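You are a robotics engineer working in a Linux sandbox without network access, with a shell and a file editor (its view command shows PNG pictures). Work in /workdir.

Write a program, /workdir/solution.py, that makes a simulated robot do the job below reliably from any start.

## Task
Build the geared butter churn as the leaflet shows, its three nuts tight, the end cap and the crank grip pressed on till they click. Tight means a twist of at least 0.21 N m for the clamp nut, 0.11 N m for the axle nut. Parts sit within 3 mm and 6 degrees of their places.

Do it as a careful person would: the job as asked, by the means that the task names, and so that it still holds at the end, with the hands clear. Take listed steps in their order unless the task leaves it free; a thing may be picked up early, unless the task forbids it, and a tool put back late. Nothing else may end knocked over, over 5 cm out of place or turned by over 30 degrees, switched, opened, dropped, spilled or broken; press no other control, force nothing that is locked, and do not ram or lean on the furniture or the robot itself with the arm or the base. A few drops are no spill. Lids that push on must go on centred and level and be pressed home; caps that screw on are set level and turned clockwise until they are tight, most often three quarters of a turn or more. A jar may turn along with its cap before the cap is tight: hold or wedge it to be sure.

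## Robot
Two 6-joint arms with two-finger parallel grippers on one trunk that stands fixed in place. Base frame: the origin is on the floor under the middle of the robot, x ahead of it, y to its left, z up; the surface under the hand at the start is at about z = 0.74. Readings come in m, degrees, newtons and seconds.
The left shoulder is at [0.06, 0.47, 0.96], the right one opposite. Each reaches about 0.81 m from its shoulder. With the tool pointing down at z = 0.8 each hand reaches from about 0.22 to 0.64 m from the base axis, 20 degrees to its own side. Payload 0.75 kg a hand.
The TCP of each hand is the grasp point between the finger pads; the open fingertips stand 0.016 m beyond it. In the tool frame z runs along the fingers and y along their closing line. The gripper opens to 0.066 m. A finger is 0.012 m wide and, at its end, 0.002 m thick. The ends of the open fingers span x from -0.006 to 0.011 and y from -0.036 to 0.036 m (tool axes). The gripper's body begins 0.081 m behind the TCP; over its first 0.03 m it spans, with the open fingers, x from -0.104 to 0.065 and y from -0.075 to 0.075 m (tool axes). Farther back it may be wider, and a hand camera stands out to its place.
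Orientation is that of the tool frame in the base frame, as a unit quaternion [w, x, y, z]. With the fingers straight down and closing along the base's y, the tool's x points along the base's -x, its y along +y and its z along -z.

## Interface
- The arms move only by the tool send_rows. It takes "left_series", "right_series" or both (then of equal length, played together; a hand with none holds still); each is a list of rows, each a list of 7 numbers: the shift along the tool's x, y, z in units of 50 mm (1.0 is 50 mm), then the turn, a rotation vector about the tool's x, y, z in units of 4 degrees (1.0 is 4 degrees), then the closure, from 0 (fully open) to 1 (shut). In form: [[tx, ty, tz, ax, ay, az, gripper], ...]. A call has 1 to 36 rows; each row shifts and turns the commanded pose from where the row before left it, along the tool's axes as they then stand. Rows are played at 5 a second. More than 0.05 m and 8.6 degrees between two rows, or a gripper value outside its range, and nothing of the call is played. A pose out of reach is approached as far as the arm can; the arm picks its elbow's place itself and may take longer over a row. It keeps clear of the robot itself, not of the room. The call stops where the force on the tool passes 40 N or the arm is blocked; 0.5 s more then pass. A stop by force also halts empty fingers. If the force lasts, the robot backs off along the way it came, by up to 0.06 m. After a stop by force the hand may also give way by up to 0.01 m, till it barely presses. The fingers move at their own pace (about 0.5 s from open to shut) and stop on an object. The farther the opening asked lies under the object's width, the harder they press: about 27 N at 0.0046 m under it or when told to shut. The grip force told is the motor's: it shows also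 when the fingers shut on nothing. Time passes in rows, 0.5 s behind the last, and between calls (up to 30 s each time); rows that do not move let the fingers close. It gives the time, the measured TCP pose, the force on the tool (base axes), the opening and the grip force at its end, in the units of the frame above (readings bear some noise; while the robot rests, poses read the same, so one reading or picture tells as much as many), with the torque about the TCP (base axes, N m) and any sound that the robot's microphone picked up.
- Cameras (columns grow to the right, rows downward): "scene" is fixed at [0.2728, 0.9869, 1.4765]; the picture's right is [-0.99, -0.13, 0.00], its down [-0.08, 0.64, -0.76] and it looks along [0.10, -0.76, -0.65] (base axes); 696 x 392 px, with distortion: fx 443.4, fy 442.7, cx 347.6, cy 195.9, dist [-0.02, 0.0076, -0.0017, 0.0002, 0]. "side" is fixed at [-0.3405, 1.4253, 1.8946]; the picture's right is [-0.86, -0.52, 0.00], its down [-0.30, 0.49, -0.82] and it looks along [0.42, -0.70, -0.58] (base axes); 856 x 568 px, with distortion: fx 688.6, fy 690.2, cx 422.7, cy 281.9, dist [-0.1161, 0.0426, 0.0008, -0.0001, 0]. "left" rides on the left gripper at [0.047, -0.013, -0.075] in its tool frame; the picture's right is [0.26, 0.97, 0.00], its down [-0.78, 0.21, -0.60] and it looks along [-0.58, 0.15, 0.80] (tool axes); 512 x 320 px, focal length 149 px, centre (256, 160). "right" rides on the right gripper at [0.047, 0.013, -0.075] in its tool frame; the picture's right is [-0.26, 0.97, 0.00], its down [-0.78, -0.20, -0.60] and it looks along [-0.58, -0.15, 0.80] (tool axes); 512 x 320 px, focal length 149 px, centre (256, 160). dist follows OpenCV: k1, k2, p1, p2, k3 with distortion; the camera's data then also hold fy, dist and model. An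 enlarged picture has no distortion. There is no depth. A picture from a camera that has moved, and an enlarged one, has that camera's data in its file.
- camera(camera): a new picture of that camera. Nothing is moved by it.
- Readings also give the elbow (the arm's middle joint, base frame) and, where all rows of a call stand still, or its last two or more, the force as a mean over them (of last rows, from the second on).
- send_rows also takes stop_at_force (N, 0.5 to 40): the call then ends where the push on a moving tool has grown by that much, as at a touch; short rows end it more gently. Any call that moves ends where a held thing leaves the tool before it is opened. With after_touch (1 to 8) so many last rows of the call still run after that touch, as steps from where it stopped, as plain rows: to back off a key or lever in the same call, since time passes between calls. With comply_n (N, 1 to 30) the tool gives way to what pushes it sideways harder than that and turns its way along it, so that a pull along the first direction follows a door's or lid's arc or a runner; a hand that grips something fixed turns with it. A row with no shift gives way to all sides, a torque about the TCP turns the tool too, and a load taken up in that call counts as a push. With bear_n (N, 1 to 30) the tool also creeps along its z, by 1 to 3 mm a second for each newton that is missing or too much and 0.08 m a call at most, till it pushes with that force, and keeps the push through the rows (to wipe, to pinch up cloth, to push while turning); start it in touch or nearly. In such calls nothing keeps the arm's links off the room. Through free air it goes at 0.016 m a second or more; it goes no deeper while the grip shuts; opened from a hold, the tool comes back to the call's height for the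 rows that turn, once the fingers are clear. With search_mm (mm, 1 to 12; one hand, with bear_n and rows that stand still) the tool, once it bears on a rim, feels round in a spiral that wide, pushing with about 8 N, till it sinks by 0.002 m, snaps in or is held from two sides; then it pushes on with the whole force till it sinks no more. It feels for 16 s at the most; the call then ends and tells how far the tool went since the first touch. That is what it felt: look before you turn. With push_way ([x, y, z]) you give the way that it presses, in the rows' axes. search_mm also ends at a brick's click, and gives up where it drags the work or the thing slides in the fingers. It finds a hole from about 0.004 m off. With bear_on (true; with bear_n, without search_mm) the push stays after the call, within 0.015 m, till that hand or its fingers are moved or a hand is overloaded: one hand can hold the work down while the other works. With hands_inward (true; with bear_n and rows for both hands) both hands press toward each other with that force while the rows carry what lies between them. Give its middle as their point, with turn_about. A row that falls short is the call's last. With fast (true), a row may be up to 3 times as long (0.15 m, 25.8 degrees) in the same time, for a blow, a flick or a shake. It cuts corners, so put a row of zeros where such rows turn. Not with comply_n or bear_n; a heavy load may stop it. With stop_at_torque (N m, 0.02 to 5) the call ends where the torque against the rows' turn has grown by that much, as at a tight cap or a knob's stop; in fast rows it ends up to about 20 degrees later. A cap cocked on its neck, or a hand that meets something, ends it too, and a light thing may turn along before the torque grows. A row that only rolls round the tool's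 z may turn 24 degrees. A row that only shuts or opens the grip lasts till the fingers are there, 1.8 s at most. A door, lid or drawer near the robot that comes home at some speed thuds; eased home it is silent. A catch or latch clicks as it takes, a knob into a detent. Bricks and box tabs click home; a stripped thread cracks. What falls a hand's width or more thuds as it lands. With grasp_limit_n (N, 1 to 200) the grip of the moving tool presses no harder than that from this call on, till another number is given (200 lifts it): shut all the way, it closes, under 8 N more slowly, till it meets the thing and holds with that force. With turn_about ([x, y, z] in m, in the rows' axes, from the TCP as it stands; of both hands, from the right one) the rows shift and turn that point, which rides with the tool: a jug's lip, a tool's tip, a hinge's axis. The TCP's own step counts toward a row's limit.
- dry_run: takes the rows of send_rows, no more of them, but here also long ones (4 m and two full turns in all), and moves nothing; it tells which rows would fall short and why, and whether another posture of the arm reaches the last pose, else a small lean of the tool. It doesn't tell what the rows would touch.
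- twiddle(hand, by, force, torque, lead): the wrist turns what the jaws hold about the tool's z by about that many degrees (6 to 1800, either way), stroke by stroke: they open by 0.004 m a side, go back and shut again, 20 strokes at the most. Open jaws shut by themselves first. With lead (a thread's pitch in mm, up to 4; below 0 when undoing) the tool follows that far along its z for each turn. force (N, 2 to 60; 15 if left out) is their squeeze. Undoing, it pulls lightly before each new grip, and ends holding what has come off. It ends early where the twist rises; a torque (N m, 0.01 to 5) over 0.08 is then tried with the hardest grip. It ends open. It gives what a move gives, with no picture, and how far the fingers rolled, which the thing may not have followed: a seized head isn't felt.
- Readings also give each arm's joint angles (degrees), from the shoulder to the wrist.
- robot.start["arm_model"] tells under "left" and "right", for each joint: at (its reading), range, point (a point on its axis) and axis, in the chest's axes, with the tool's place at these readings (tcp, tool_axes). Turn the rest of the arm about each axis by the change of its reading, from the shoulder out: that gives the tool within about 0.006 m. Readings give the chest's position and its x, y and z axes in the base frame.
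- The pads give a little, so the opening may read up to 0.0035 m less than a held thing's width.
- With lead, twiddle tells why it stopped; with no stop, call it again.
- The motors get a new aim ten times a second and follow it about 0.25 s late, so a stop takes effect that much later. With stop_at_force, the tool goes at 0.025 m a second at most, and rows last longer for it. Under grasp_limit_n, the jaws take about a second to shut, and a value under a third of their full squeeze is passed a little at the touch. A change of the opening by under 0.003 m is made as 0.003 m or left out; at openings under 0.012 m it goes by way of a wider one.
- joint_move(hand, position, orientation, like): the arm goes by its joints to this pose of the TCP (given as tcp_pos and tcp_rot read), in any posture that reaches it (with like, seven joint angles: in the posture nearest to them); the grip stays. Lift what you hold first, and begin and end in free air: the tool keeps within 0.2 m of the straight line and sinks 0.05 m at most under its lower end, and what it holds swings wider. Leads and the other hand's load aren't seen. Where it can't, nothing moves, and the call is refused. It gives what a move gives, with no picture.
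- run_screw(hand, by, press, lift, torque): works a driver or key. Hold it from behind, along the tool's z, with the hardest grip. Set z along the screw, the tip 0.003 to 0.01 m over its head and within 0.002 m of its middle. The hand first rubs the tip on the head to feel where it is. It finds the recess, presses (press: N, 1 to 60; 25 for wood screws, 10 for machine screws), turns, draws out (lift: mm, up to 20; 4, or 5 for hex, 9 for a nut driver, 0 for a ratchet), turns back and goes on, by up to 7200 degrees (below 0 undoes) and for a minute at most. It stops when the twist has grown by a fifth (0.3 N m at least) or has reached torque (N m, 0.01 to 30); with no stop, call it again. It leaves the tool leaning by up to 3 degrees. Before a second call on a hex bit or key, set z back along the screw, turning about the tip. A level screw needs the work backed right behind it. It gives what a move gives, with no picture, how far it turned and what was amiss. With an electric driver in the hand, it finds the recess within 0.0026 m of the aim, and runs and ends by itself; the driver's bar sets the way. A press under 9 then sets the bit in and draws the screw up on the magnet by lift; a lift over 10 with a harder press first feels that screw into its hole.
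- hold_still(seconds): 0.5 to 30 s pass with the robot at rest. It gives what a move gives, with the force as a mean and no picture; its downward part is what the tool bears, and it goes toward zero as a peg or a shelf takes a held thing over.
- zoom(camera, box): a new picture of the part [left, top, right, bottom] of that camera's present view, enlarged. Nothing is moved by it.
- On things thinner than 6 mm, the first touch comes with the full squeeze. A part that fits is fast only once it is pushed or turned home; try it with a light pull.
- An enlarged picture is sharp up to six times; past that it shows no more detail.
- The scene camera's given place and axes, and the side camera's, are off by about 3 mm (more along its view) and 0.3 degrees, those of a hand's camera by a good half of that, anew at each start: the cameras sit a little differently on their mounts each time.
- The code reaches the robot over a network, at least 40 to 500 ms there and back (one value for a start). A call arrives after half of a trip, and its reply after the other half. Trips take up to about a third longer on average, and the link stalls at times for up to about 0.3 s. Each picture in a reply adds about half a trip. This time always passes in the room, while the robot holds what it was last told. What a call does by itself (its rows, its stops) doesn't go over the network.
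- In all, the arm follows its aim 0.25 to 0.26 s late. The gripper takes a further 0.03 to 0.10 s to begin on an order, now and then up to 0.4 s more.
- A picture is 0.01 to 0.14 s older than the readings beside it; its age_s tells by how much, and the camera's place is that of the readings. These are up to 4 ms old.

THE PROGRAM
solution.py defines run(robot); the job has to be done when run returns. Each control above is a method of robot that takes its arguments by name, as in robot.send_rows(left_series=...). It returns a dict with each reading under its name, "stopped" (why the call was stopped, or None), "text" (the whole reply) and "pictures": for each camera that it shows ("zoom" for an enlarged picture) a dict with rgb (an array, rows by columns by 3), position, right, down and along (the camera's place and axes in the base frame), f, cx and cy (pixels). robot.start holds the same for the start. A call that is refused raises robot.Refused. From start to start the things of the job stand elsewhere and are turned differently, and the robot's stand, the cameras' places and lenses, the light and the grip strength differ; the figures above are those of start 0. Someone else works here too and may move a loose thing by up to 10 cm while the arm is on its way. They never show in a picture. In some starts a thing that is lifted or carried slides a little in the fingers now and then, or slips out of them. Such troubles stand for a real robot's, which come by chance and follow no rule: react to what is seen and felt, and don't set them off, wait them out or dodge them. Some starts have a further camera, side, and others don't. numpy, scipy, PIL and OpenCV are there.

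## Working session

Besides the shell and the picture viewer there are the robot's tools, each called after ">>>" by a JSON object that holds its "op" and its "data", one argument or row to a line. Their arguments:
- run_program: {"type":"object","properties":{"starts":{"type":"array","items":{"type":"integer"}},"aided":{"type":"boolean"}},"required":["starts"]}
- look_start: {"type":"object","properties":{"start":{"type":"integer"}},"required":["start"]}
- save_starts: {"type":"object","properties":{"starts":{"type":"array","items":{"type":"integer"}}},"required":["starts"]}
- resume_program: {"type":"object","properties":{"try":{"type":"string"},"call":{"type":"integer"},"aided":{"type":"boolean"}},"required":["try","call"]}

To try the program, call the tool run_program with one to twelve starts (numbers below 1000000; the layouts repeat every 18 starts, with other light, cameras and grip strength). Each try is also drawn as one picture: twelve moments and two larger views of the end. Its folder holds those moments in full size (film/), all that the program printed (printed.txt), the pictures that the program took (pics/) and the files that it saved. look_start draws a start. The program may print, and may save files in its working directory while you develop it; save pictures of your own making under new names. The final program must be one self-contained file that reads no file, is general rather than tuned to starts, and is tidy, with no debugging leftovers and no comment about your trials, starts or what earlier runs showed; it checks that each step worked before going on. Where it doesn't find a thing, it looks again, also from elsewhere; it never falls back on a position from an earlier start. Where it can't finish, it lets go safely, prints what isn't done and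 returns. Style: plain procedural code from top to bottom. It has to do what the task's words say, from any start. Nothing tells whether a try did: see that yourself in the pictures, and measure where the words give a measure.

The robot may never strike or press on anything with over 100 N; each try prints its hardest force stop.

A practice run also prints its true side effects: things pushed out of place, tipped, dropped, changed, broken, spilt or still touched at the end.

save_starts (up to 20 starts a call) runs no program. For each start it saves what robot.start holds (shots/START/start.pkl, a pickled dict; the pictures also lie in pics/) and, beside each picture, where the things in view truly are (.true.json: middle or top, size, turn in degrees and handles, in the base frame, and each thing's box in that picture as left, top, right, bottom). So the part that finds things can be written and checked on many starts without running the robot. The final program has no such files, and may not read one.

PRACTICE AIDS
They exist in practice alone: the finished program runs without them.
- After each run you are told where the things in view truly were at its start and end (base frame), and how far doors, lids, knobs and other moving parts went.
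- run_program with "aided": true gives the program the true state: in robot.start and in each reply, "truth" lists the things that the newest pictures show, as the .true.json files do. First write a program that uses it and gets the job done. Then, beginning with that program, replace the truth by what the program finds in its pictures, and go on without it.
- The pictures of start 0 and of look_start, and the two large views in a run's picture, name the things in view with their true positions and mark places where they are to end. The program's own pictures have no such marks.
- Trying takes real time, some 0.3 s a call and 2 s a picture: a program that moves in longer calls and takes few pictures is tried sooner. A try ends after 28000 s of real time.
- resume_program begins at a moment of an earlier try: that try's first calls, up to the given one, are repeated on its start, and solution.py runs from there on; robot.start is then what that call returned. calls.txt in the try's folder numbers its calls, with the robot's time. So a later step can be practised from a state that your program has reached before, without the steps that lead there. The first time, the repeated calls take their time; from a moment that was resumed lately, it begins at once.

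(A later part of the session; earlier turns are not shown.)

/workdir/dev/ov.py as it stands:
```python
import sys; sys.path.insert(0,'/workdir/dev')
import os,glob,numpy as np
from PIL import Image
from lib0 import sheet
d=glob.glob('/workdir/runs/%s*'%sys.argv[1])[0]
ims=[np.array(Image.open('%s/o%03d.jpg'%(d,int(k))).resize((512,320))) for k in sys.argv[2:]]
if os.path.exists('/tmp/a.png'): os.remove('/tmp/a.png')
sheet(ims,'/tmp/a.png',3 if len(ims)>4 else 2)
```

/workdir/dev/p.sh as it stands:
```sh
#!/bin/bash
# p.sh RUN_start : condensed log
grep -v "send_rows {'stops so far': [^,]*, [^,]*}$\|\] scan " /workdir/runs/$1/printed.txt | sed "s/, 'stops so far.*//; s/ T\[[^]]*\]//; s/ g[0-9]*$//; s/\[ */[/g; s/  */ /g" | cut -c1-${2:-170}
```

>>> {"op": "run_program", "data": {
  "starts": [22,23,24,25,26,27],
  "aided": true
}}

```text
start 22: the program ran to its end; ended at 1920 s after 1737 calls; force stops 0; side effects: none; picture: runs/034_start22/film.png
truly, at the start (base frame, m): churn stand middle [0.489, -0.007, 0.814], turned -89.0 degrees; churn jar middle [0.596, 0.215, 0.795], turned 52.0 degrees; churn paddle middle [0.519, 0.369, 0.816], turned -179.0 degrees; seal ring middle [0.395, 0.268, 0.746], turned -77.0 degrees; gear plate middle [0.513, -0.197, 0.771], turned -2.0 degrees; shaft bush middle [0.371, 0.117, 0.748], turned 65.0 degrees; small gear middle [0.374, -0.018, 0.749], turned -35.0 degrees; large gear middle [0.462, -0.358, 0.754], turned -86.0 degrees; clamp nut middle [0.65, 0.096, 0.748], turned 35.0 degrees; clamp nut middle [0.358, 0.058, 0.748], turned -46.0 degrees; axle nut middle [0.358, -0.277, 0.748], turned -23.0 degrees; end cap middle [0.36, 0.158, 0.747], turned 78.0 degrees; crank grip middle [0.37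, -0.147, 0.751], turned -160.0 degrees
truly, at the end (base frame, m): churn stand middle [0.462, 0.217, 0.814], turned -80.0 degrees; churn jar middle [0.463, 0.217, 0.809], turned -6.0 degrees; churn paddle middle [0.463, 0.217, 0.836], turned 173.0 degrees; seal ring middle [0.463, 0.217, 0.862], turned -73.0 degrees; gear plate middle [0.455, 0.216, 0.892], turned 99.0 degrees; shaft bush middle [0.463, 0.217, 0.876], turned 103.0 degrees; small gear middle [0.463, 0.217, 0.893], turned -13.0 degrees; large gear middle [0.412, 0.209, 0.898], turned 14.0 degrees; clamp nut middle [0.45, 0.288, 0.882], turned 102.0 degrees; clamp nut middle [0.474, 0.146, 0.882], turned -72.0 degrees; axle nut middle [0.412, 0.209, 0.921], turned -16.0 degrees; end cap middle [0.463, 0.217, 0.911], turned 129.0 degrees; crank grip middle [0.457, 0.17, 0.884], turned -35.0 degrees
8s] scan scene missing ['crank grip']
[1491 1668s] scan side missing ['crank grip']
[1496 1679s] scan left missing ['crank grip']
[1498 1679s] scan scene missing ['crank grip']
[1500 1679s] scan side missing ['crank grip']
[1503 1689s] scan right missing ['crank grip']
[1505 1689s] scan scene missing ['crank grip']
[1507 1689s] scan side missing ['crank grip']
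[1512 1701s] scan left missing ['crank grip']
[1514 1701s] scan scene missing ['crank grip']
[1517 1701s] scan side missing ['crank grip']
[1528 1718s] scan right missing ['crank grip']
[1530 1718s] scan scene missing ['crank grip']
[1532 1718s] scan side missing ['crank grip']
[1548 1733s] scan left missing ['crank grip']
[1550 1733s] scan scene missing ['crank grip']
[1552 1733s] scan side missing ['crank grip']
[1568 1750s] scan right missing ['crank grip']
[1570 1750s] scan scene missing ['crank grip']
[1572 1750s] scan side missing ['crank grip']
[1577 1767s] scan left missing ['crank grip']
Setback: the crank grip isn't to be seen
[1577 1767s] RECOVER
[1581 1770s] scan scene missing ['crank grip']
[1583 1770s] scan side missing ['crank grip']
[1600 1777s] scan left missing ['crank grip']
[1602 1777s] scan scene missing ['crank grip']
[1604 1777s] scan side missing ['crank grip']
[1621 1796s] scan right missing ['crank grip']
[1623 1796s] scan scene missing ['crank grip']
[1625 1796s] scan side missing ['crank grip']
[1641 1813s] scan left missing ['crank grip']
[1643 1813s] scan scene missing ['crank grip']
[1645 1813s] scan side missing ['crank grip']
[1650 1824s] scan left missing ['crank grip']
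[1652 1824s] scan scene missing ['crank grip']
[1654 1824s] scan side missing ['crank grip']
[1657 1834s] scan right missing ['crank grip']
[1659 1834s] scan scene missing ['crank grip']
[1661 1834s] scan side missing ['crank grip']
[1666 1846s] scan left missing ['crank grip']
[1668 1846s] scan scene missing ['crank grip']
[1670 1846s] scan side missing ['crank grip']
[1681 1860s] scan right missing ['crank grip']
[1683 1860s] scan scene missing ['crank grip']
[1685 1860s] scan side missing ['crank grip']
[1701 1875s] scan left missing ['crank grip']
[1703 1875s] scan scene missing ['crank grip']
[1706 1875s] scan side missing ['crank grip']
[1723 1894s] scan right missing ['crank grip']
[1725 1894s] scan scene missing ['crank grip']
[1727 1894s] scan side missing ['crank grip']
[1732 1912s] scan left missing ['crank grip']
Setback: the crank grip isn't to be seen
Not done: the crank grip clicked on

start 23: the program ran to its end; ended at 2682 s after 1758 calls; force stops 0; side effects: none; picture: runs/034_start23/film.png
truly, at the start (base frame, m): churn stand middle [0.51, 0.033, 0.814], turned -83.0 degrees; churn jar middle [0.65, 0.228, 0.795], turned 67.0 degrees; churn paddle middle [0.508, 0.372, 0.816], turned 176.0 degrees; seal ring middle [0.314, 0.131, 0.746], turned -170.0 degrees; gear plate middle [0.532, -0.248, 0.771], turned -76.0 degrees; shaft bush middle [0.338, 0.358, 0.748], turned 34.0 degrees; small gear middle [0.37, -0.228, 0.749], turned 71.0 degrees; large gear middle [0.293, -0.162, 0.754], turned 90.0 degrees; clamp nut middle [0.365, -0.011, 0.748], turned -69.0 degrees; clamp nut middle [0.336, 0.284, 0.748], turned 94.0 degrees; axle nut middle [0.372, -0.128, 0.748], turned 114.0 degrees; end cap middle [0.266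, 0.034, 0.747], turned 133.0 degrees; crank grip middle [0.482, -0.121, 0.751], turned 7.0 degrees
truly, at the end (base frame, m): churn stand middle [0.436, 0.178, 0.814], turned -54.0 degrees; churn jar middle [0.436, 0.178, 0.809], turned 81.0 degrees; churn paddle middle [0.436, 0.178, 0.836], turned 164.0 degrees; seal ring middle [0.436, 0.178, 0.862], turned -67.0 degrees; gear plate middle [0.43, 0.174, 0.892], turned 126.0 degrees; small gear middle [0.436, 0.178, 0.893], turned 165.0 degrees; large gear middle [0.394, 0.148, 0.898], turned 142.0 degrees; clamp nut middle [0.478, 0.12, 0.882], turned -119.0 degrees; clamp nut middle [0.394, 0.237, 0.882], turned 21.0 degrees; axle nut middle [0.395, 0.148, 0.921], turned 134.0 degrees; end cap middle [0.436, 0.178, 0.911], turned 158.0 degrees; crank grip middle [0.412, 0.208, 0.884], turned 170.0 degrees
7s] scan scene missing ['crank grip']
[1476 2207s] scan side missing ['crank grip']
[1480 2239s] scan left missing ['crank grip']
[1482 2239s] scan scene missing ['crank grip']
[1487 2239s] scan side missing ['crank grip']
[1490 2259s] scan right missing ['crank grip']
[1492 2259s] scan scene missing ['crank grip']
[1495 2259s] scan side missing ['crank grip']
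[1500 2276s] scan left missing ['crank grip']
[1502 2276s] scan scene missing ['crank grip']
[1507 2276s] scan side missing ['crank grip']
[1512 2301s] scan right missing ['crank grip']
[1515 2301s] scan scene missing ['crank grip']
[1516 2301s] scan side missing ['crank grip']
[1534 2319s] scan left missing ['crank grip']
[1538 2319s] scan scene missing ['crank grip']
[1543 2319s] scan side missing ['crank grip']
[1559 2359s] scan right missing ['crank grip']
[1564 2359s] scan scene missing ['crank grip']
[1569 2359s] scan side missing ['crank grip']
[1574 2398s] scan left missing ['crank grip']
Setback: the crank grip isn't to be seen
[1574 2398s] RECOVER
[1579 2402s] scan scene missing ['crank grip']
[1584 2402s] scan side missing ['crank grip']
[1601 2421s] scan left missing ['crank grip']
[1604 2421s] scan scene missing ['crank grip']
[1609 2421s] scan side missing ['crank grip']
[1626 2457s] scan right missing ['crank grip']
[1629 2457s] scan scene missing ['crank grip']
[1630 2457s] scan side missing ['crank grip']
[1646 2484s] scan left missing ['crank grip']
[1650 2484s] scan scene missing ['crank grip']
[1655 2484s] scan side missing ['crank grip']
[1658 2513s] scan left missing ['crank grip']
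[1660 2513s] scan scene missing ['crank grip']
[1665 2513s] scan side missing ['crank grip']
[1668 2531s] scan right missing ['crank grip']
[1670 2531s] scan scene missing ['crank grip']
[1673 2531s] scan side missing ['crank grip']
[1678 2548s] scan left missing ['crank grip']
[1681 2548s] scan scene missing ['crank grip']
[1686 2548s] scan side missing ['crank grip']
[1693 2574s] scan right missing ['crank grip']
[1696 2574s] scan scene missing ['crank grip']
[1697 2574s] scan side missing ['crank grip']
[1713 2597s] scan left missing ['crank grip']
[1716 2597s] scan scene missing ['crank grip']
[1721 2597s] scan side missing ['crank grip']
[1737 2631s] scan right missing ['crank grip']
[1742 2631s] scan scene missing ['crank grip']
[1747 2631s] scan side missing ['crank grip']
[1752 2668s] scan left missing ['crank grip']
Setback: the crank grip isn't to be seen
Not done: the crank grip clicked on

start 24: the program ran to its end; ended at 1015 s after 728 calls; force stops 0; side effects: none; picture: runs/034_start24/film.png
truly, at the start (base frame, m): churn stand middle [0.5, -0.015, 0.814], turned -87.0 degrees; churn jar middle [0.598, 0.223, 0.795], turned 6.0 degrees; churn paddle middle [0.437, 0.456, 0.816], turned 62.0 degrees; seal ring middle [0.446, 0.316, 0.746], turned 97.0 degrees; gear plate middle [0.518, -0.242, 0.771], turned -55.0 degrees; shaft bush middle [0.634, 0.029, 0.748], turned 110.0 degrees; small gear middle [0.35, -0.085, 0.749], turned 107.0 degrees; large gear middle [0.35, -0.227, 0.754], turned -73.0 degrees; clamp nut middle [0.633, -0.066, 0.748], turned 114.0 degrees; clamp nut middle [0.286, -0.04, 0.748], turned 13.0 degrees; axle nut middle [0.277, -0.32, 0.748], turned -78.0 degrees; end cap middle [0.322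, 0.038, 0.747], turned 65.0 degrees; crank grip middle [0.345, -0.402, 0.751], turned -168.0 degrees; leaflet middle [0.824, -0.215, 0.873], turned -105.0 degrees
truly, at the end (base frame, m): churn stand middle [0.42, 0.191, 0.814], turned -83.0 degrees; churn jar middle [0.42, 0.19, 0.809], turned -72.0 degrees; churn paddle middle [0.42, 0.19, 0.836], turned 17.0 degrees; seal ring middle [0.42, 0.19, 0.862], turned 116.0 degrees; gear plate middle [0.412, 0.19, 0.892], turned 97.0 degrees; shaft bush middle [0.634, 0.029, 0.748], turned 110.0 degrees; small gear middle [0.349, -0.085, 0.749], turned 107.0 degrees; large gear middle [0.35, -0.227, 0.754], turned -73.0 degrees; clamp nut middle [0.411, 0.262, 0.882], turned 171.0 degrees; clamp nut middle [0.429, 0.119, 0.882], turned -39.0 degrees; axle nut middle [0.277, -0.32, 0.748], turned -78.0 degrees; end cap middle [0.324, 0.046, 0.747], turned 64.0 degrees; crank grip middle [0.345, -0.402, 0.751], turned -168.0 degrees
nut 1 2.6 idle 0.08
[415 581s] STEP 6 clamp nut 2 1.2 real 620
[429 612s] took right clamp nut 2 tilt 43 in hand [ 0.5 -0.1  1.1  0.7 -0.3 -0.4] w27.0
[439 630s] set down clamp nut 2 [ 1.3  1.3 -0.  -0.   0.  -0.5] [281.  81.] err [ 1. -6. -0.] yaw 99/-147 tilt 0/0
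[452 657s] took left clamp nut 2 tilt 0 in hand [-0.2  0.   1.2 -0.   0.   0.1] w26.4
[470 679s] lower clamp nut 2 from 13.0 [-0.   0.7  8.4 -0.2 -0.3  0. ] F[-0.5, 0.8, 7.4] T[0.04, 0.09, 0.11] w25.8 g31
[474 683s] seated clamp nut 2 [-0.2 -0.4  8.3] 0.3 deg  err [ 3. -2. -1.] yaw 137/-103 tilt 0/0
[571 822s] run down clamp nut 2 1.3 idle 0.06
[573 825s] STEP 7 clamp nut 1 real 927
[605 863s] run down clamp nut 1 1.6 idle 0.07
16 16 18 13 19 19 22 21 21 24 21 24 29 24 27 30 26 27 27 31 15 29 31 34 30 32 31 29 31 33 29 36 30 30 37 33 38 35 [659 922s] seated clamp nut 1 [ 0.3 -0.   1.3] 0.4 deg  err [ 4. -3. -1.] yaw 20/-39 tilt 0/0
[659 922s] STEP 8 clamp nut 2 real 1107
[681 952s] run down clamp nut 2 1.2 idle 0.08
17 28 44 44 [696 969s] seated clamp nut 2 [0.5 0.2 1.2] 0.1 deg  err [ 3. -3. -1.] yaw 136/171 tilt 0/0
[696 969s] STEP 9 bush real 1158
Setback: the bush can't be taken in a way that lets it be fitted
[696 969s] RECOVER
Setback: the bush can't be taken in a way that lets it be fitted
[699 975s] RECOVER
Setback: the bush can't be taken in a way that lets it be fitted
[701 978s] RECOVER
Setback: the bush can't be taken in a way that lets it be fitted
[703 981s] RECOVER
Setback: the bush can't be taken in a way that lets it be fitted
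[705 983s] RECOVER
Setback: the bush can't be taken in a way that lets it be fitted
[707 986s] RECOVER
Setback: the bush can't be taken in a way that lets it be fitted
[709 988s] RECOVER
Setback: the bush can't be taken in a way that lets it be fitted
[711 991s] RECOVER
Setback: the bush can't be taken in a way that lets it be fitted
[713 993s] RECOVER
Setback: the bush can't be taken in a way that lets it be fitted
[715 996s] RECOVER
Setback: the bush can't be taken in a way that lets it be fitted
[717 998s] RECOVER
Setback: the bush can't be taken in a way that lets it be fitted
[719 1001s] RECOVER
Setback: the bush can't be taken in a way that lets it be fitted
[721 1003s] RECOVER
Setback: the bush can't be taken in a way that lets it be fitted
Not done: the bush in the plate
Not done: the small gear on the shaft
Not done: the end cap clicked on
Not done: the large gear on the axle
Not done: the axle nut on and tight
Not done: the crank grip clicked on

start 25: the program ran to its end; ended at 197 s after 176 calls; force stops 0; side effects: none; picture: runs/034_start25/film.png
truly, at the start (base frame, m): churn stand middle [0.543, 0.051, 0.814], turned 68.0 degrees; churn jar middle [0.727, 0.158, 0.795], turned 155.0 degrees; churn paddle middle [0.335, 0.523, 0.816], turned 112.0 degrees; seal ring middle [0.494, 0.269, 0.746], turned -161.0 degrees; gear plate middle [0.528, -0.174, 0.771], turned 73.0 degrees; shaft bush middle [0.332, 0.26, 0.748], turned -179.0 degrees; small gear middle [0.417, 0.041, 0.749], turned 170.0 degrees; large gear middle [0.324, 0.004, 0.754], turned 179.0 degrees; clamp nut middle [0.392, 0.4, 0.748], turned -117.0 degrees; clamp nut middle [0.371, 0.132, 0.748], turned -67.0 degrees; axle nut middle [0.357, -0.117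, 0.748], turned -131.0 degrees; end cap middle [0.364, 0.344, 0.747], turned 139.0 degrees; crank grip middle [0.472, -0.317, 0.751], turned -174.0 degrees
truly, at the end (base frame, m): churn stand middle [0.545, 0.369, 0.814], turned 92.0 degrees; churn jar middle [0.823, 0.177, 0.795], turned 155.0 degrees; churn paddle middle [0.335, 0.523, 0.816], turned 112.0 degrees; seal ring middle [0.462, 0.58, 0.746], turned -123.0 degrees; gear plate middle [0.528, -0.174, 0.771], turned 73.0 degrees; shaft bush middle [0.332, 0.26, 0.748], turned -179.0 degrees; small gear middle [0.417, 0.041, 0.749], turned 170.0 degrees; large gear middle [0.324, 0.004, 0.754], turned 179.0 degrees; clamp nut middle [0.392, 0.4, 0.748], turned -117.0 degrees; clamp nut middle [0.371, 0.132, 0.748], turned -67.0 degrees; axle nut middle [0.357, -0.117, 0.748], turned -131.0 degrees; end cap middle [0.364, 0.344, 0.747], turned 139.0 degrees; crank grip middle [0.472, -0.317, 0.751], turned -174.0 degrees
[14 0s] scan scene missing []
[31 23s] scan left missing []
[49 36s] scan right missing []
[49 36s] surveyed []
[49 36s] STEP 0 real 47
[63 59s] took left seal ring tilt 0 in hand [ 1.3  0.2  0.2 -0.  -0.3  0.3] w9.0
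[72 70s] set down seal ring [ 0.7  0.2 -0.  -0.   0.   0.2] [461. 580.] err [-1.  0. -0.] yaw 40/-123 tilt 0/0
[108 111s] dragged 90 345 mm [ -10.9 -158.     0.     0.     0.     0.1] [552. 231.] err [-1. -1. -3.] yaw 87/88 tilt 0/0
[138 146s] dragged 90 135 mm [-8.4  2.2  0.   0.   0.   2.7] [545. 368.] err [ 0. -1. -3.] yaw 92/92 tilt 0/0
[138 146s] STEP 1 jar real 139
Setback: the jar isn't where it was
[141 152s] RECOVER
[147 159s] scan scene missing []
Setback: the jar can't be taken in a way that lets it be fitted
[147 159s] RECOVER
Setback: the jar can't be taken in a way that lets it be fitted
[149 165s] RECOVER
Setback: the jar can't be taken in a way that lets it be fitted
[151 167s] RECOVER
Setback: the jar can't be taken in a way that lets it be fitted
[153 169s] RECOVER
Setback: the jar can't be taken in a way that lets it be fitted
[155 171s] RECOVER
Setback: the jar can't be taken in a way that lets it be fitted
[157 173s] RECOVER
Setback: the jar can't be taken in a way that lets it be fitted
[159 175s] RECOVER
Setback: the jar can't be taken in a way that lets it be fitted
[161 177s] RECOVER
Setback: the jar can't be taken in a way that lets it be fitted
[163 180s] RECOVER
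Setback: the jar can't be taken in a way that lets it be fitted
[165 182s] RECOVER
Setback: the jar can't be taken in a way that lets it be fitted
[167 184s] RECOVER
Setback: the jar can't be taken in a way that lets it be fitted
[169 186s] RECOVER
Setback: the jar can't be taken in a way that lets it be fitted
Not done: the jar in the stand
Not done: the paddle in the jar
Not done: the seal ring on the jar
Not done: the gear plate on the rods
Not done: the first clamp nut on its rod
Not done: the second clamp nut on its rod
Not done: the first clamp nut tight
Not done: the second clamp nut tight
Not done: the bush in the plate
Not done: the small gear on the shaft
Not done: the end cap clicked on
Not done: the large gear on the axle
Not done: the axle nut on and tight
Not done: the crank grip clicked on

start 26: the program ran to its end; ended at 2181 s after 1686 calls; force stops 0; side effects: none; picture: runs/034_start26/film.png
truly, at the start (base frame, m): churn stand middle [0.43, 0.05, 0.814], turned -90.0 degrees; churn jar middle [0.596, 0.087, 0.795], turned 86.0 degrees; churn paddle middle [0.397, 0.39, 0.816], turned -7.0 degrees; seal ring middle [0.382, 0.256, 0.746], turned -65.0 degrees; gear plate middle [0.491, -0.242, 0.771], turned -85.0 degrees; shaft bush middle [0.221, 0.048, 0.748], turned -40.0 degrees; small gear middle [0.303, 0.075, 0.749], turned 32.0 degrees; large gear middle [0.289, -0.139, 0.754], turned -10.0 degrees; clamp nut middle [0.555, 0.197, 0.748], turned -23.0 degrees; clamp nut middle [0.523, -0.118, 0.748], turned -108.0 degrees; axle nut middle [0.362, -0.34, 0.748], turned -46.0 degrees; end cap middle [0.624, 0.328, 0.747], turned -70.0 degrees; crank grip middle [0.408, -0.11, 0.751], turned -41.0 degrees
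truly, at the end (base frame, m): churn stand middle [0.446, 0.206, 0.814], turned -96.0 degrees; churn jar middle [0.446, 0.206, 0.809], turned 90.0 degrees; churn paddle middle [0.447, 0.206, 0.836], turned -39.0 degrees; seal ring middle [0.447, 0.206, 0.862], turned -67.0 degrees; gear plate middle [0.44, 0.206, 0.892], turned 84.0 degrees; shaft bush middle [0.447, 0.205, 0.876], turned -74.0 degrees; small gear middle [0.447, 0.205, 0.893], turned 52.0 degrees; large gear middle [0.397, 0.211, 0.898], turned 39.0 degrees; clamp nut middle [0.454, 0.278, 0.882], turned -60.0 degrees; clamp nut middle [0.439, 0.135, 0.882], turned 169.0 degrees; axle nut middle [0.397, 0.211, 0.921], turned 22.0 degrees; end cap middle [0.447, 0.205, 0.911], turned -89.0 degrees; crank grip middle [0.426, 0.399, 0.764], turned 172.0 degrees
k: the crank grip isn't in the fingers as it should be
[1316 1692s] RECOVER
[1330 1711s] set down crank grip [ 3.  -0.7 -0.  -0.   0.  -0.1] [423. 399.] err [ 1. -7. -0.] yaw -159/179 tilt 0/0
[1346 1735s] took left crank grip tilt 0 in hand [ 0.2 -0.   1.2 -0.1 -0.1  0.6] w21.2
Setback: the crank grip isn't in the fingers as it should be
[1357 1746s] RECOVER
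[1373 1767s] set down crank grip [ 4.9 -1.4 -0.   0.  -0.   0.8] [425. 399.] err [-0. -6. -0.] yaw -160/178 tilt 0/0
[1390 1792s] took left crank grip tilt 0 in hand [ 0.6  0.2  0.6 -0.4 -0.   0.7] w21.2
Setback: the crank grip isn't in the fingers as it should be
[1402 1805s] RECOVER
[1417 1825s] set down crank grip [ 8.9 -7.7 -0.   0.  -0.   3.5] [429. 392.] err [-0. -7. -0.] yaw -159/-179 tilt 0/0
[1433 1849s] took left crank grip tilt 1 in hand [ 0.1 -0.5  0.2  0.6 -0.2 -0.1] w21.2
Setback: the crank grip isn't in the fingers as it should be
[1443 1859s] RECOVER
[1459 1880s] set down crank grip [ 5.1 -5.1 -0.   0.   0.  -0.9] [485. 375.] err [ 0. -6. -0.] yaw -162/175 tilt 0/0
[1478 1907s] took left crank grip tilt 1 in hand [-1.   0.1  0.4 -0.3 -0.3  0.3] w21.2
Setback: the crank grip isn't in the fingers as it should be
[1490 1919s] RECOVER
[1507 1941s] set down crank grip [ 8.1 -6.2 -0.   0.  -0.  -0.8] [428. 394.] err [-2. -5. -0.] yaw -162/-175 tilt 0/0
[1524 1966s] took left crank grip tilt 0 in hand [-0.1 -0.2  0.9  0.2 -0.3  1.7] w21.2
Setback: the crank grip isn't in the fingers as it should be
[1536 1978s] RECOVER
[1551 1998s] set down crank grip [-0.  -0.6 -0.  -0.  -0.  -0.9] [460. 399.] err [-0. -6. -0.] yaw -164/-175 tilt 0/0
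[1567 2023s] took left crank grip tilt 0 in hand [ 0.2  0.1 -0.7 -0.3 -0.2  0.4] w21.2
Setback: the crank grip isn't in the fingers as it should be
[1579 2035s] RECOVER
[1593 2054s] set down crank grip [ 0.8  1.  -0.   0.  -0.  -0.8] [521. 361.] err [-0. -6. -0.] yaw -163/-175 tilt 0/0
[1609 2080s] took left crank grip tilt 0 in hand [ 0.7 -0.2 -0.1  0.2  0.1 -0.2] w21.2
Setback: the crank grip isn't in the fingers as it should be
[1621 2092s] RECOVER
[1636 2111s] set down crank grip [ 4.  -3.8 -0.  -0.   0.   1.6] [404. 396.] err [-1. -5. -0.] yaw -177/174 tilt 0/0
[1653 2137s] took left crank grip tilt 0 in hand [-0.2  0.  -0.1 -0.1 -0.2 -1.2] w21.2
Setback: the crank grip isn't in the fingers as it should be
[1681 2169s] set down crank grip [ 4.6 -5.7 -0.   0.   0.   2.1] [425. 394.] err [-1. -5. -0.] yaw -178/172 tilt 0/0
Not done: the crank grip clicked on

start 27: the program ran to its end; ended at 2613 s after 1595 calls; force stops 8, the hardest at 44 N; side effects: none; picture: runs/034_start27/film.png
truly, at the start (base frame, m): churn stand middle [0.576, 0.056, 0.814], turned -125.0 degrees; churn jar middle [0.677, 0.263, 0.795], turned -134.0 degrees; churn paddle middle [0.379, 0.48, 0.816], turned 94.0 degrees; seal ring middle [0.5, 0.35, 0.746], turned -116.0 degrees; gear plate middle [0.594, -0.186, 0.771], turned 81.0 degrees; shaft bush middle [0.355, 0.334, 0.748], turned -34.0 degrees; small gear middle [0.4, 0.139, 0.749], turned -93.0 degrees; large gear middle [0.336, -0.098, 0.754], turned -87.0 degrees; clamp nut middle [0.455, 0.21, 0.748], turned -86.0 degrees; clamp nut middle [0.478, -0.228, 0.748], turned -96.0 degrees; axle nut middle [0.418, -0.025, 0.748], turned -113.0 degrees; end cap middle [0.678, 0.43, 0.747],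 turned -105.0 degrees; crank grip middle [0.473, -0.092, 0.751], turned 30.0 degrees
truly, at the end (base frame, m): churn stand middle [0.536, 0.375, 0.814], turned -86.0 degrees; churn jar middle [0.535, 0.374, 0.809], turned -140.0 degrees; churn paddle middle [0.535, 0.374, 0.836], turned 83.0 degrees; seal ring middle [0.536, 0.373, 0.862], turned -140.0 degrees; gear plate middle [0.529, 0.374, 0.892], turned 93.0 degrees; shaft bush middle [0.535, 0.375, 0.876], turned -25.0 degrees; small gear middle [0.536, 0.374, 0.893], turned -98.0 degrees; large gear middle [0.485, 0.372, 0.898], turned 131.0 degrees; clamp nut middle [0.54, 0.303, 0.882], turned -137.0 degrees; clamp nut middle [0.531, 0.447, 0.882], turned -95.0 degrees; axle nut middle [0.485, 0.372, 0.921], turned -77.0 degrees; end cap middle [0.535, 0.374, 0.911], turned -115.0 degrees; crank grip middle [0.509, 0.367, 0.916], turned 18.0 degrees
02, -0.03] w0.0 g18
[1535 2515s]   bear 23 z 953.8 F[-3.4, 0.6, 22.1] T[0.12, 0.22, -0.03] w0.0 g17
[1536 2516s]   bear 27 z 953.5 F[-1.4, 0.2, 27.8] T[0.14, 0.27, -0.04] w0.0 g18
[1537 2518s]   bear 31 z 953.3 F[-0.8, 1.1, 31.5] T[0.17, 0.32, -0.04] w0.0 g18
[1538 2520s]   bear 35 z 953.2 F[-1.3, 0.3, 34.8] T[0.33, 0.26, -0.04] w0.0 g18
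[1539 2521s] send_rows {'stopped': 'stopped in row 3 (left hand): the force on the tool passed its limit at 40 '}
[1539 2521s]   bear 38 z 954.5 F[-1.9, 0.0, 0.8] T[0.08, -0.02, 0.01] w0.3 g0
[1543 2526s] seated crank grip [ 0.1 -0.5  1.1] 0.2 deg  err [ 6.  3. -0.] yaw 177/18 tilt 0/0
Setback: the crank grip doesn't click
[1543 2526s] RECOVER
[1554 2545s]   bear 8 z 954.4 F[-3.6, 1.0, 8.2] T[0.06, -0.18, 0.01] w0.0 g18
[1555 2546s]   bear 13 z 954.2 F[-0.2, 0.1, 15.2] T[0.09, 0.14, -0.02] w0.0 g18
[1556 2548s]   bear 18 z 954.1 F[-2.8, 0.7, 18.3] T[0.15, 0.05, 0.01] w0.0 g18
[1557 2550s]   bear 23 z 954.0 F[-4.5, 1.2, 21.2] T[0.1, 0.04, 0.0] w0.0 g18
[1558 2551s]   bear 27 z 953.9 F[-2.0, 0.2, 27.2] T[0.13, 0.23, -0.03] w0.0 g18
[1559 2553s]   bear 31 z 953.5 F[3.1, -0.4, 32.7] T[0.29, 0.25, -0.03] w0.0 g18
[1560 2554s]   bear 35 z 953.4 F[2.3, -0.3, 36.4] T[0.31, 0.31, 0.02] w0.0 g18
[1561 2556s] send_rows {'stopped': 'stopped in row 3 (left hand): the force on the tool passed its limit at 41 '}
[1561 2556s]   bear 38 z 954.3 F[-2.3, 0.4, 0.5] T[0.04, 0.04, 0.01] w0.3 g0
[1565 2561s] seated crank grip [ 0.1 -0.5  1.1] 0.2 deg  err [ 6.  3. -0.] yaw 177/18 tilt 0/0
Setback: the crank grip doesn't click
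[1565 2561s] RECOVER
[1578 2583s]   bear 8 z 954.1 F[2.1, -0.8, 10.1] T[0.04, 0.12, -0.04] w0.0 g18
[1579 2585s]   bear 13 z 953.7 F[2.2, -0.2, 16.7] T[0.06, 0.21, -0.1] w0.0 g19
[1580 2586s]   bear 18 z 953.6 F[4.6, 0.2, 21.9] T[0.14, 0.21, -0.08] w0.0 g19
[1581 2588s]   bear 23 z 953.5 F[0.1, 0.2, 26.0] T[0.19, 0.12, -0.06] w0.0 g18
[1582 2589s]   bear 27 z 953.4 F[2.2, -0.1, 28.9] T[0.14, 0.26, -0.09] w0.0 g18
[1583 2591s]   bear 31 z 953.3 F[0.4, 1.0, 32.3] T[0.24, 0.13, -0.02] w0.0 g18
[1584 2593s]   bear 35 z 953.2 F[-0.8, 1.1, 34.9] T[0.3, 0.18, -0.01] w0.0 g19
[1585 2594s] send_rows {'stopped': 'stopped in row 3 (left hand): the force on the tool passed its limit at 41 '}
[1585 2594s]   bear 38 z 954.4 F[-1.1, -0.7, 2.2] T[0.11, 0.08, -0.01] w0.3 g1
[1589 2600s] seated crank grip [ 0.  -0.5  1.1] 0.2 deg  err [ 7.  3. -0.] yaw 177/18 tilt 0/0
Setback: the crank grip doesn't click
Not done: the crank grip clicked on
```

```bash
cd /workdir; for s in 22 23 27; do echo == $s; dev/p.sh 034_start$s 200 | sed -n '/STEP 13/,$p' | grep -v "^\[[0-9 s]*\] bear" | head -17; done; echo == 26;  dev/p.sh 034_start26 200 | sed -n '/STEP 13/,$p' | head -14
```

```text
== 22
[956 1068s] STEP 13 axle nut real 1251
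Setback: the axle nut isn't where it was
[960 1078s] RECOVER
[977 1099s] took right axle nut tilt 0 in hand [0.5 -0.1 0.7 0.4 0.4 -0.1] w23.8
[986 1110s] set down axle nut [2. 2.5 -0. -0. 0. -1.2] [322. 22.] err [-3. -5. -0.] yaw -22/-39 tilt 0/0
[998 1132s] took left axle nut tilt -1 in hand [0.8 0.1 0.6 -0.2 0.6 -0.3] w23.6
[1014 1148s] lower axle nut from 11.7 [-0.5 0.3 6.9 0.4 0.1 -0.1] F[0.4, 0.2, 1.9] w23.1
[1018 1151s] seated axle nut [0.3 0.2 7.2] 0.2 deg err [-2. -4. -1.] yaw 1/-28 tilt 0/0
[1113 1260s] run down axle nut 1.5 idle 0.08
14 18 12 17 18 18 20 21 16 21 24 22 21 23 26 23 25 26 25 23 29 [1144 1287s] seated axle nut [0.1 0.4 1.5] 0.1 deg err [-2. -4. -1.] yaw 1/-16 tilt 0/0
[1144 1287s] STEP 14 crank grip real 1641
[1164 1318s] took right crank grip tilt 1 in hand [0.2 0.8 1.2 -0.3 -0.7 1.4] w21.1
[1173 1328s] set down crank grip [-0.1 1.9 -0.4 -1.7 -1.5 0.5] [277. 14.] err [-2. -5. -0.] yaw 106/122 tilt 86/86
[1189 1359s] took left crank grip tilt -41 in hand [0.6 -0. -0.5 0.5 -0.3 0. ] w21.1
[1198 1375s] set down crank grip [1.5 0.1 -0. -0. 0. 1.2] [341. 40.] err [-2. -5. -0.] yaw 84/-155 tilt 0/0
[1209 1392s] took left crank grip tilt 1 in hand [0.3 -0.1 1.8 0.3 -0. 0.2] w21.1
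[1237 1436s] lower crank grip from 18.0 [-3.2 -4.7 2.8 -0.9 0.7 0.4] F[-4.3, 2.7, 5.0] w21.3
== 23
[884 1306s] STEP 13 axle nut real 1561
[898 1332s] took right axle nut tilt 9 in hand [0.3 -0.1 -0.5 0.5 0.1 1. ] w23.2
[907 1345s] set down axle nut [2.8 2.3 -0. -0. 0. 0.3] [363. 42.] err [1. 2. -0.] yaw -20/94 tilt 0/0
[923 1376s] took left axle nut tilt -1 in hand [-0.3 0. -0.7 -0.3 0.3 2.5] w23.0
[939 1398s] lower axle nut from 11.7 [-1. 1.1 6.9 0.5 0.4 -0.2] F[1.4, -1.0, 2.6] w23.2
[943 1402s] seated axle nut [0.1 0.1 7. ] 0.2 deg err [1. 4. -2.] yaw -4/103 tilt 0/0
[1046 1556s] run down axle nut 1.3 idle 0.09
21 23 25 19 22 19 19 19 21 16 17 11 18 23 29 [1070 1584s] seated axle nut [-0.2 0.1 1.2] 0.3 deg err [1. 3. -1.] yaw -4/120 tilt 0/0
[1070 1584s] STEP 14 crank grip real 2130
[1088 1626s] took right crank grip tilt 42 in hand [-1. 0.1 -1.6 -0.1 -0.6 -0.3] w21.0
[1098 1649s] set down crank grip [1.3 1.9 0. 0. -0. -0.9] [341. 42.] err [0. 3. 0.] yaw 170/-69 tilt 0/0
[1111 1678s] took left crank grip tilt 1 in hand [0.5 0.3 -1.2 -0.5 -0.1 1.5] w21.3
Setback: the crank grip isn't in the fingers as it should be
[1123 1694s] RECOVER
[1139 1722s] set down crank grip [1.7 -3.9 -0. 0. 0. -0.6] [362. 36.] err [1. 4. -0.] yaw 151/-86 tilt 0/0
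[1155 1750s] took left crank grip tilt 1 in hand [0.1 0.1 -0.7 -0.3 -0.1 1.3] w21.3
[1181 1791s] lower crank grip from 18.0 [18.8 11.6 0.9 -0.4 -2.2 1.8] F[-0.8, 2.6, 0.3] w21.5
== 27
[966 1552s] STEP 13 axle nut real 1899
[985 1587s] took right axle nut tilt 9 in hand [-1.1 -0.1 -1.3 -0. -0. -0.1] w23.5
[994 1601s] set down axle nut [1. 2.1 -0. -0. 0. -0.7] [361. 42.] err [11. 2. -0.] yaw 0/-113 tilt 0/0
[1009 1632s] took left axle nut tilt -1 in hand [0.7 -0.1 0.7 -0.1 0.4 -1.3] w23.1
[1028 1663s] lower axle nut from 11.7 [-0.4 0.6 7.1 0.2 0.5 -0.4] F[0.8, -0.1, 1.2] w23.1
[1032 1668s] seated axle nut [0.3 0.3 7.1] 0.1 deg err [5. 3. -2.] yaw 35/-85 tilt 0/0
[1134 1834s] run down axle nut 1.6 idle 0.10
36 37 [1149 1855s] seated axle nut [0.2 -0.1 1.6] 0.3 deg err [7. 3. -1.] yaw 37/-77 tilt 0/0
[1149 1855s] STEP 14 crank grip real 2461
[1172 1897s] took right crank grip tilt -1 in hand [-0.4 -0.7 -1.1 -0.3 -0.6 0.8] w21.4
[1173 1901s] send_rows {'stopped': 'stopped in row 8 (right hand): the held thing left the tool; the commanded '}
Setback: stopped in row 8 (right hand): the held thing left the tool; the commanded pose is now the measured one
[1173 1901s] RECOVER
[1196 1950s] send_rows {'stopped': 'stopped in row 4 (left hand): the held thing left the tool; the commanded p'}
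Setback: stopped in row 4 (left hand): the held thing left the tool; the commanded pose is now the measured one
[1196 1950s] RECOVER
[1224 2002s] took left crank grip tilt 43 in hand [-1.5 -0.7 -2.3 0.4 -0.6 1.1] w21.1
== 26
[872 1089s] STEP 13 axle nut real 1323
[886 1110s] took right axle nut tilt 0 in hand [0.9 -0. 1.2 -0.1 -0.5 -0.2] w23.5
[895 1122s] set down axle nut [0.7 2.3 -0. -0. 0. -0.9] [321. 22.] err [9. -7. -0.] yaw 39/-7 tilt 0/0
[908 1147s] took left axle nut tilt -1 in hand [0.4 -0.1 0.3 -0.1 0.2 1.5] w23.7
[921 1160s] lower axle nut from 11.7 [-0.5 0.5 7.2 0.1 -0.1 -0.3] F[-3.0, 2.7, 4.4] w23.7
[925 1164s] seated axle nut [0.2 0.3 7. ] 0.1 deg err [1. -7. -2.] yaw 63/19 tilt 0/0
[1025 1290s] run down axle nut 1.2 idle 0.09
14 14 13 9 21 24 25 31 [1043 1308s] seated axle nut [0.1 0. 1.2] 0.3 deg err [1. -7. -2.] yaw 66/22 tilt 0/0
[1043 1308s] STEP 14 crank grip real 1683
[1061 1338s] took left crank grip tilt 44 in hand [0. 0.4 -0.2 0.2 0. -1.3] w20.9
[1071 1353s] send_rows {'heard': 'thud'}
Setback: the crank grip isn't where it was set down
[1073 1354s] RECOVER
[1098 1388s] took left crank grip tilt 20 in hand [-0.1 0. -0.6 -0.8 -0. 0.3] w21.2
```

```bash
cd /workdir; sed -n '/STEP 14/,$p' runs/034_start22/v.txt | cut -c1-150 | grep -v "scan\|identify" | sed -n '1,4p;19,50p'
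```

```text
[1144 1287s] STEP 14 crank grip real 1641
[1148 1293s]  o255 left large gear m0.70 n2617 z4.1 d [-0.1 -0.2 -0.3  0.2 -0.  -0.2] s1
[1149 1293s] tell_apart large gear left 4 14 [15, 15, 20]
[1153 1307s]  o256 right crank grip m0.83 n528 z3.4 d [ 0.4  0.3 -0.4 -0.2 -0.4 -0.2] s0
[1203 1386s]  o267 left crank grip m0.80 n726 z6.0 d [-0.2  0.  -0.1  0.1 -0.  -0.2] s1
[1209 1392s]  o268 left crank grip m0.76 n517 z3.9 d [ 0.2 -0.  -0.2  0.  -0.1 -0.2] s0
[1209 1392s] took left crank grip tilt 1 in hand [ 0.3 -0.1  1.8  0.3 -0.   0.2] w21.1
[1211 1398s]  o269 left crank grip m0.47 n526 z3.9 d [-0.1 -0.1  0.3 -0.  -0.   0. ] s2
[1212 1398s]  o270 left gear plate m0.62 n581 z3.7 d [-0.2 -0.1  0.8  0.1 -0.  -0.3] s2
[1213 1398s]  o271 left large gear m0.67 n2091 z4.1 d [ 0.3 -0.3 -0.1  0.1  0.   0.2] s2
[1214 1398s] tell_apart large gear left 3 20 [8, 10, 22]
[1220 1404s]  o272 left crank grip m0.05 n526 z3.9 d [ 0. -0.  0.  0.  0.  0.] s0
[1220 1404s]     wide m0.43 [  9.3   5.4   0.7   8.5 -14.6  -0.8]
[1221 1404s]  o273 left gear plate m0.61 n699 z4.1 d [-0.2  0.5  0.2  0.1  0.  -0.1] s2
[1222 1404s]  o274 left large gear m0.67 n1908 z4.6 d [-0.1  0.1 -0.1 -0.1 -0.  -0.1] s0
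[1223 1404s] tell_apart large gear left 3 12 [6, 16, 36]
[1231 1427s]   wriggle 6 sank 3.6 [ 1.  -5.1 17.5] F[-7.2, 5.2, 3.5] T[-0.02, -0.08, -0.02] w21.3 g33
[1233 1431s]   wriggle 6 sank 8.8 [-1.2 -5.9  8.1] F[-5.5, 5.7, -1.4] T[-0.08, 0.01, -0.07] w21.3 g33
[1237 1436s]   wriggle 6 sank 0.3 [ 4.5 -3.5  2.9] F[-4.3, 2.7, 5.0] T[-0.05, -0.18, -0.06] w21.3 g33
[1237 1436s] lower crank grip from 18.0 [-3.2 -4.7  2.8 -0.9  0.7  0.4] F[-4.3, 2.7, 5.0] T[-0.05, -0.18, -0.06] w21.3 g33
[1238 1438s]   bear 8 z 940.3 F[-4.2, 2.2, 12.7] T[0.02, -0.27, -0.1] w21.3 g33
[1239 1439s]   bear 11 z 940.3 F[0.6, -1.0, 17.2] T[0.26, -0.22, -0.07] w21.3 g33
[1240 1440s]   bear 14 z 940.2 F[-1.1, 1.2, 17.8] T[0.14, -0.42, -0.13] w21.3 g33
[1241 1441s]   bear 17 z 940.2 F[0.4, 3.5, 18.5] T[0.02, -0.44, -0.15] w21.3 g33
[1245 1445s]  o275 left crank grip m0.08 n628 z6.0 d [-1.4  0.7  0.7  0.  -0.3 -0.2] s2
[1249 1454s]  o276 left stand m0.71 n514 z2.5 d [ 0.4  0.4  0.1  0.  -0.1 -0.1] s0
[1250 1454s]  o277 left gear plate m0.57 n998 z3.7 d [-0.7 -0.3 -0.3  0.1 -0.2 -0.4] s5
[1251 1454s]  o278 left crank grip m0.12 n493 z6.0 d [-1.2  1.  -0.3 -0.1 -0.3 -0. ] s5
[1252 1454s]  o279 left crank grip m0.13 n343 z4.5 d [-1.2  1.1 -0.3 -0.1 -0.3 -0. ] s5
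[1252 1454s]     wide m0.18 [  2.7  -2.9   0.4 -20.7  14.8  -5.8]
[1255 1460s]  o280 left stand m0.73 n367 z2.2 d [ 0.9  0.3  0.1 -0.2  0.   0.3] s0
[1256 1460s]  o281 left gear plate m0.57 n830 z3.0 d [-0.5 -0.3 -0.2  0.1 -0.2 -0.1] s2
[1257 1460s]  o282 left crank grip m0.11 n558 z6.0 d [-2.   0.5  0.  -0.1 -0.3 -0.1] s8
[1257 1460s]     wide m0.12 [-2.5 -1.6 -2.1  5.8 -0.6  0.5]
[1258 1460s]  o283 left crank grip m0.11 n414 z4.5 d [-2.1  0.4 -0.  -0.  -0.2 -0.1] s8
[1258 1460s]     wide m0.26 [  4.3  -2.5  -6.8 -11.6  22.5  -1.8]
```

```bash
cd /workdir; rm -f /tmp/a.png; python3 dev/ov.py 034_start22 255 268 269 271 272 274; grep -h tell_apart runs/034_start2[2367]/v.txt | cut -d']' -f2- | cut -c12-60 | paste - - - | head -24
```

```text
 small gear scene 13 2 [13, 13, 75]	 large gear scene 8 20 [12, 15, 17]	 small gear left 80 0 [5, 7, 80]
 large gear right 7 20 [14, 15, 19]	 large gear left 2 20 [16, 17, 28]	 large gear left 4 14 [15, 15, 20]
 large gear left 3 20 [8, 10, 22]	 large gear left 3 12 [6, 16, 36]	 large gear scene 6 7 [12, 12, 24]
 small gear scene 71 0 [28, 30, 71]	 small gear right 77 0 [5, 6, 77]	 small gear left 85 0 [5, 5, 85]
 large gear right 6 7 [14, 16, 24]	 large gear left 4 7 [14, 15, 40]	 large gear left 25 0 [17, 18, 25]
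 large gear left 35 0 [15, 16, 35]	 large gear left 19 0 [9, 10, 19]	 large gear left 36 0 [14, 23, 36]
 large gear left 18 0 [12, 14, 18]	 large gear left 28 18 [28, 30, 79]	 large gear scene 12 27 [17, 21, 30]
 small gear scene 13 1 [13, 16, 74]	 small gear left 79 0 [6, 10, 79]	 large gear left 32 0 [22, 23, 32]
 large gear left 19 17 [19, 20, 28]	 large gear left 24 0 [22, 24, 24]	 large gear left 21 20 [16, 21, 24]
 large gear left 27 0 [16, 18, 27]	 large gear left 26 0 [18, 20, 26]	 large gear left 21 0 [15, 16, 21]
 large gear left 21 17 [21, 24, 26]	 large gear left 21 0 [12, 13, 21]	 large gear left 17 17 [18, 18, 24]
 large gear left 20 0 [14, 17, 20]	 large gear left 18 17 [18, 20, 27]	 large gear left 26 0 [13, 14, 26]
 large gear left 21 0 [18, 19, 21]	 large gear left 19 19 [12, 19, 23]	 large gear left 22 0 [18, 22, 22]
 large gear left 18 0 [11, 13, 18]	 large gear left 24 17 [19, 24, 25]	 large gear left 18 0 [11, 13, 18]
 large gear left 19 17 [19, 20, 23]	 large gear left 16 0 [12, 14, 16]	 large gear left 20 17 [18, 20, 22]
 large gear left 18 0 [12, 12, 18]	 large gear left 20 17 [20, 21, 29]	 large gear left 18 19 [15, 18, 20]
 large gear left 26 0 [19, 24, 26]	 large gear left 22 0 [13, 15, 22]	 large gear scene 6 22 [18, 21, 32]
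 small gear scene 79 0 [19, 20, 79]	 small gear left 80 0 [7, 7, 80]	 large gear left 12 1 [16, 17, 22]
 large gear left 28 0 [20, 21, 28]	 large gear left 20 0 [18, 20, 20]	 large gear left 27 12 [21, 27, 29]
 large gear left 25 19 [17, 25, 31]	 large gear left 32 0 [17, 18, 32]	 large gear left 24 0 [16, 18, 24]
 large gear left 14 10 [22, 24, 31]	 large gear left 11 18 [14, 15, 21]	 large gear left 8 18 [17, 19, 23]
```

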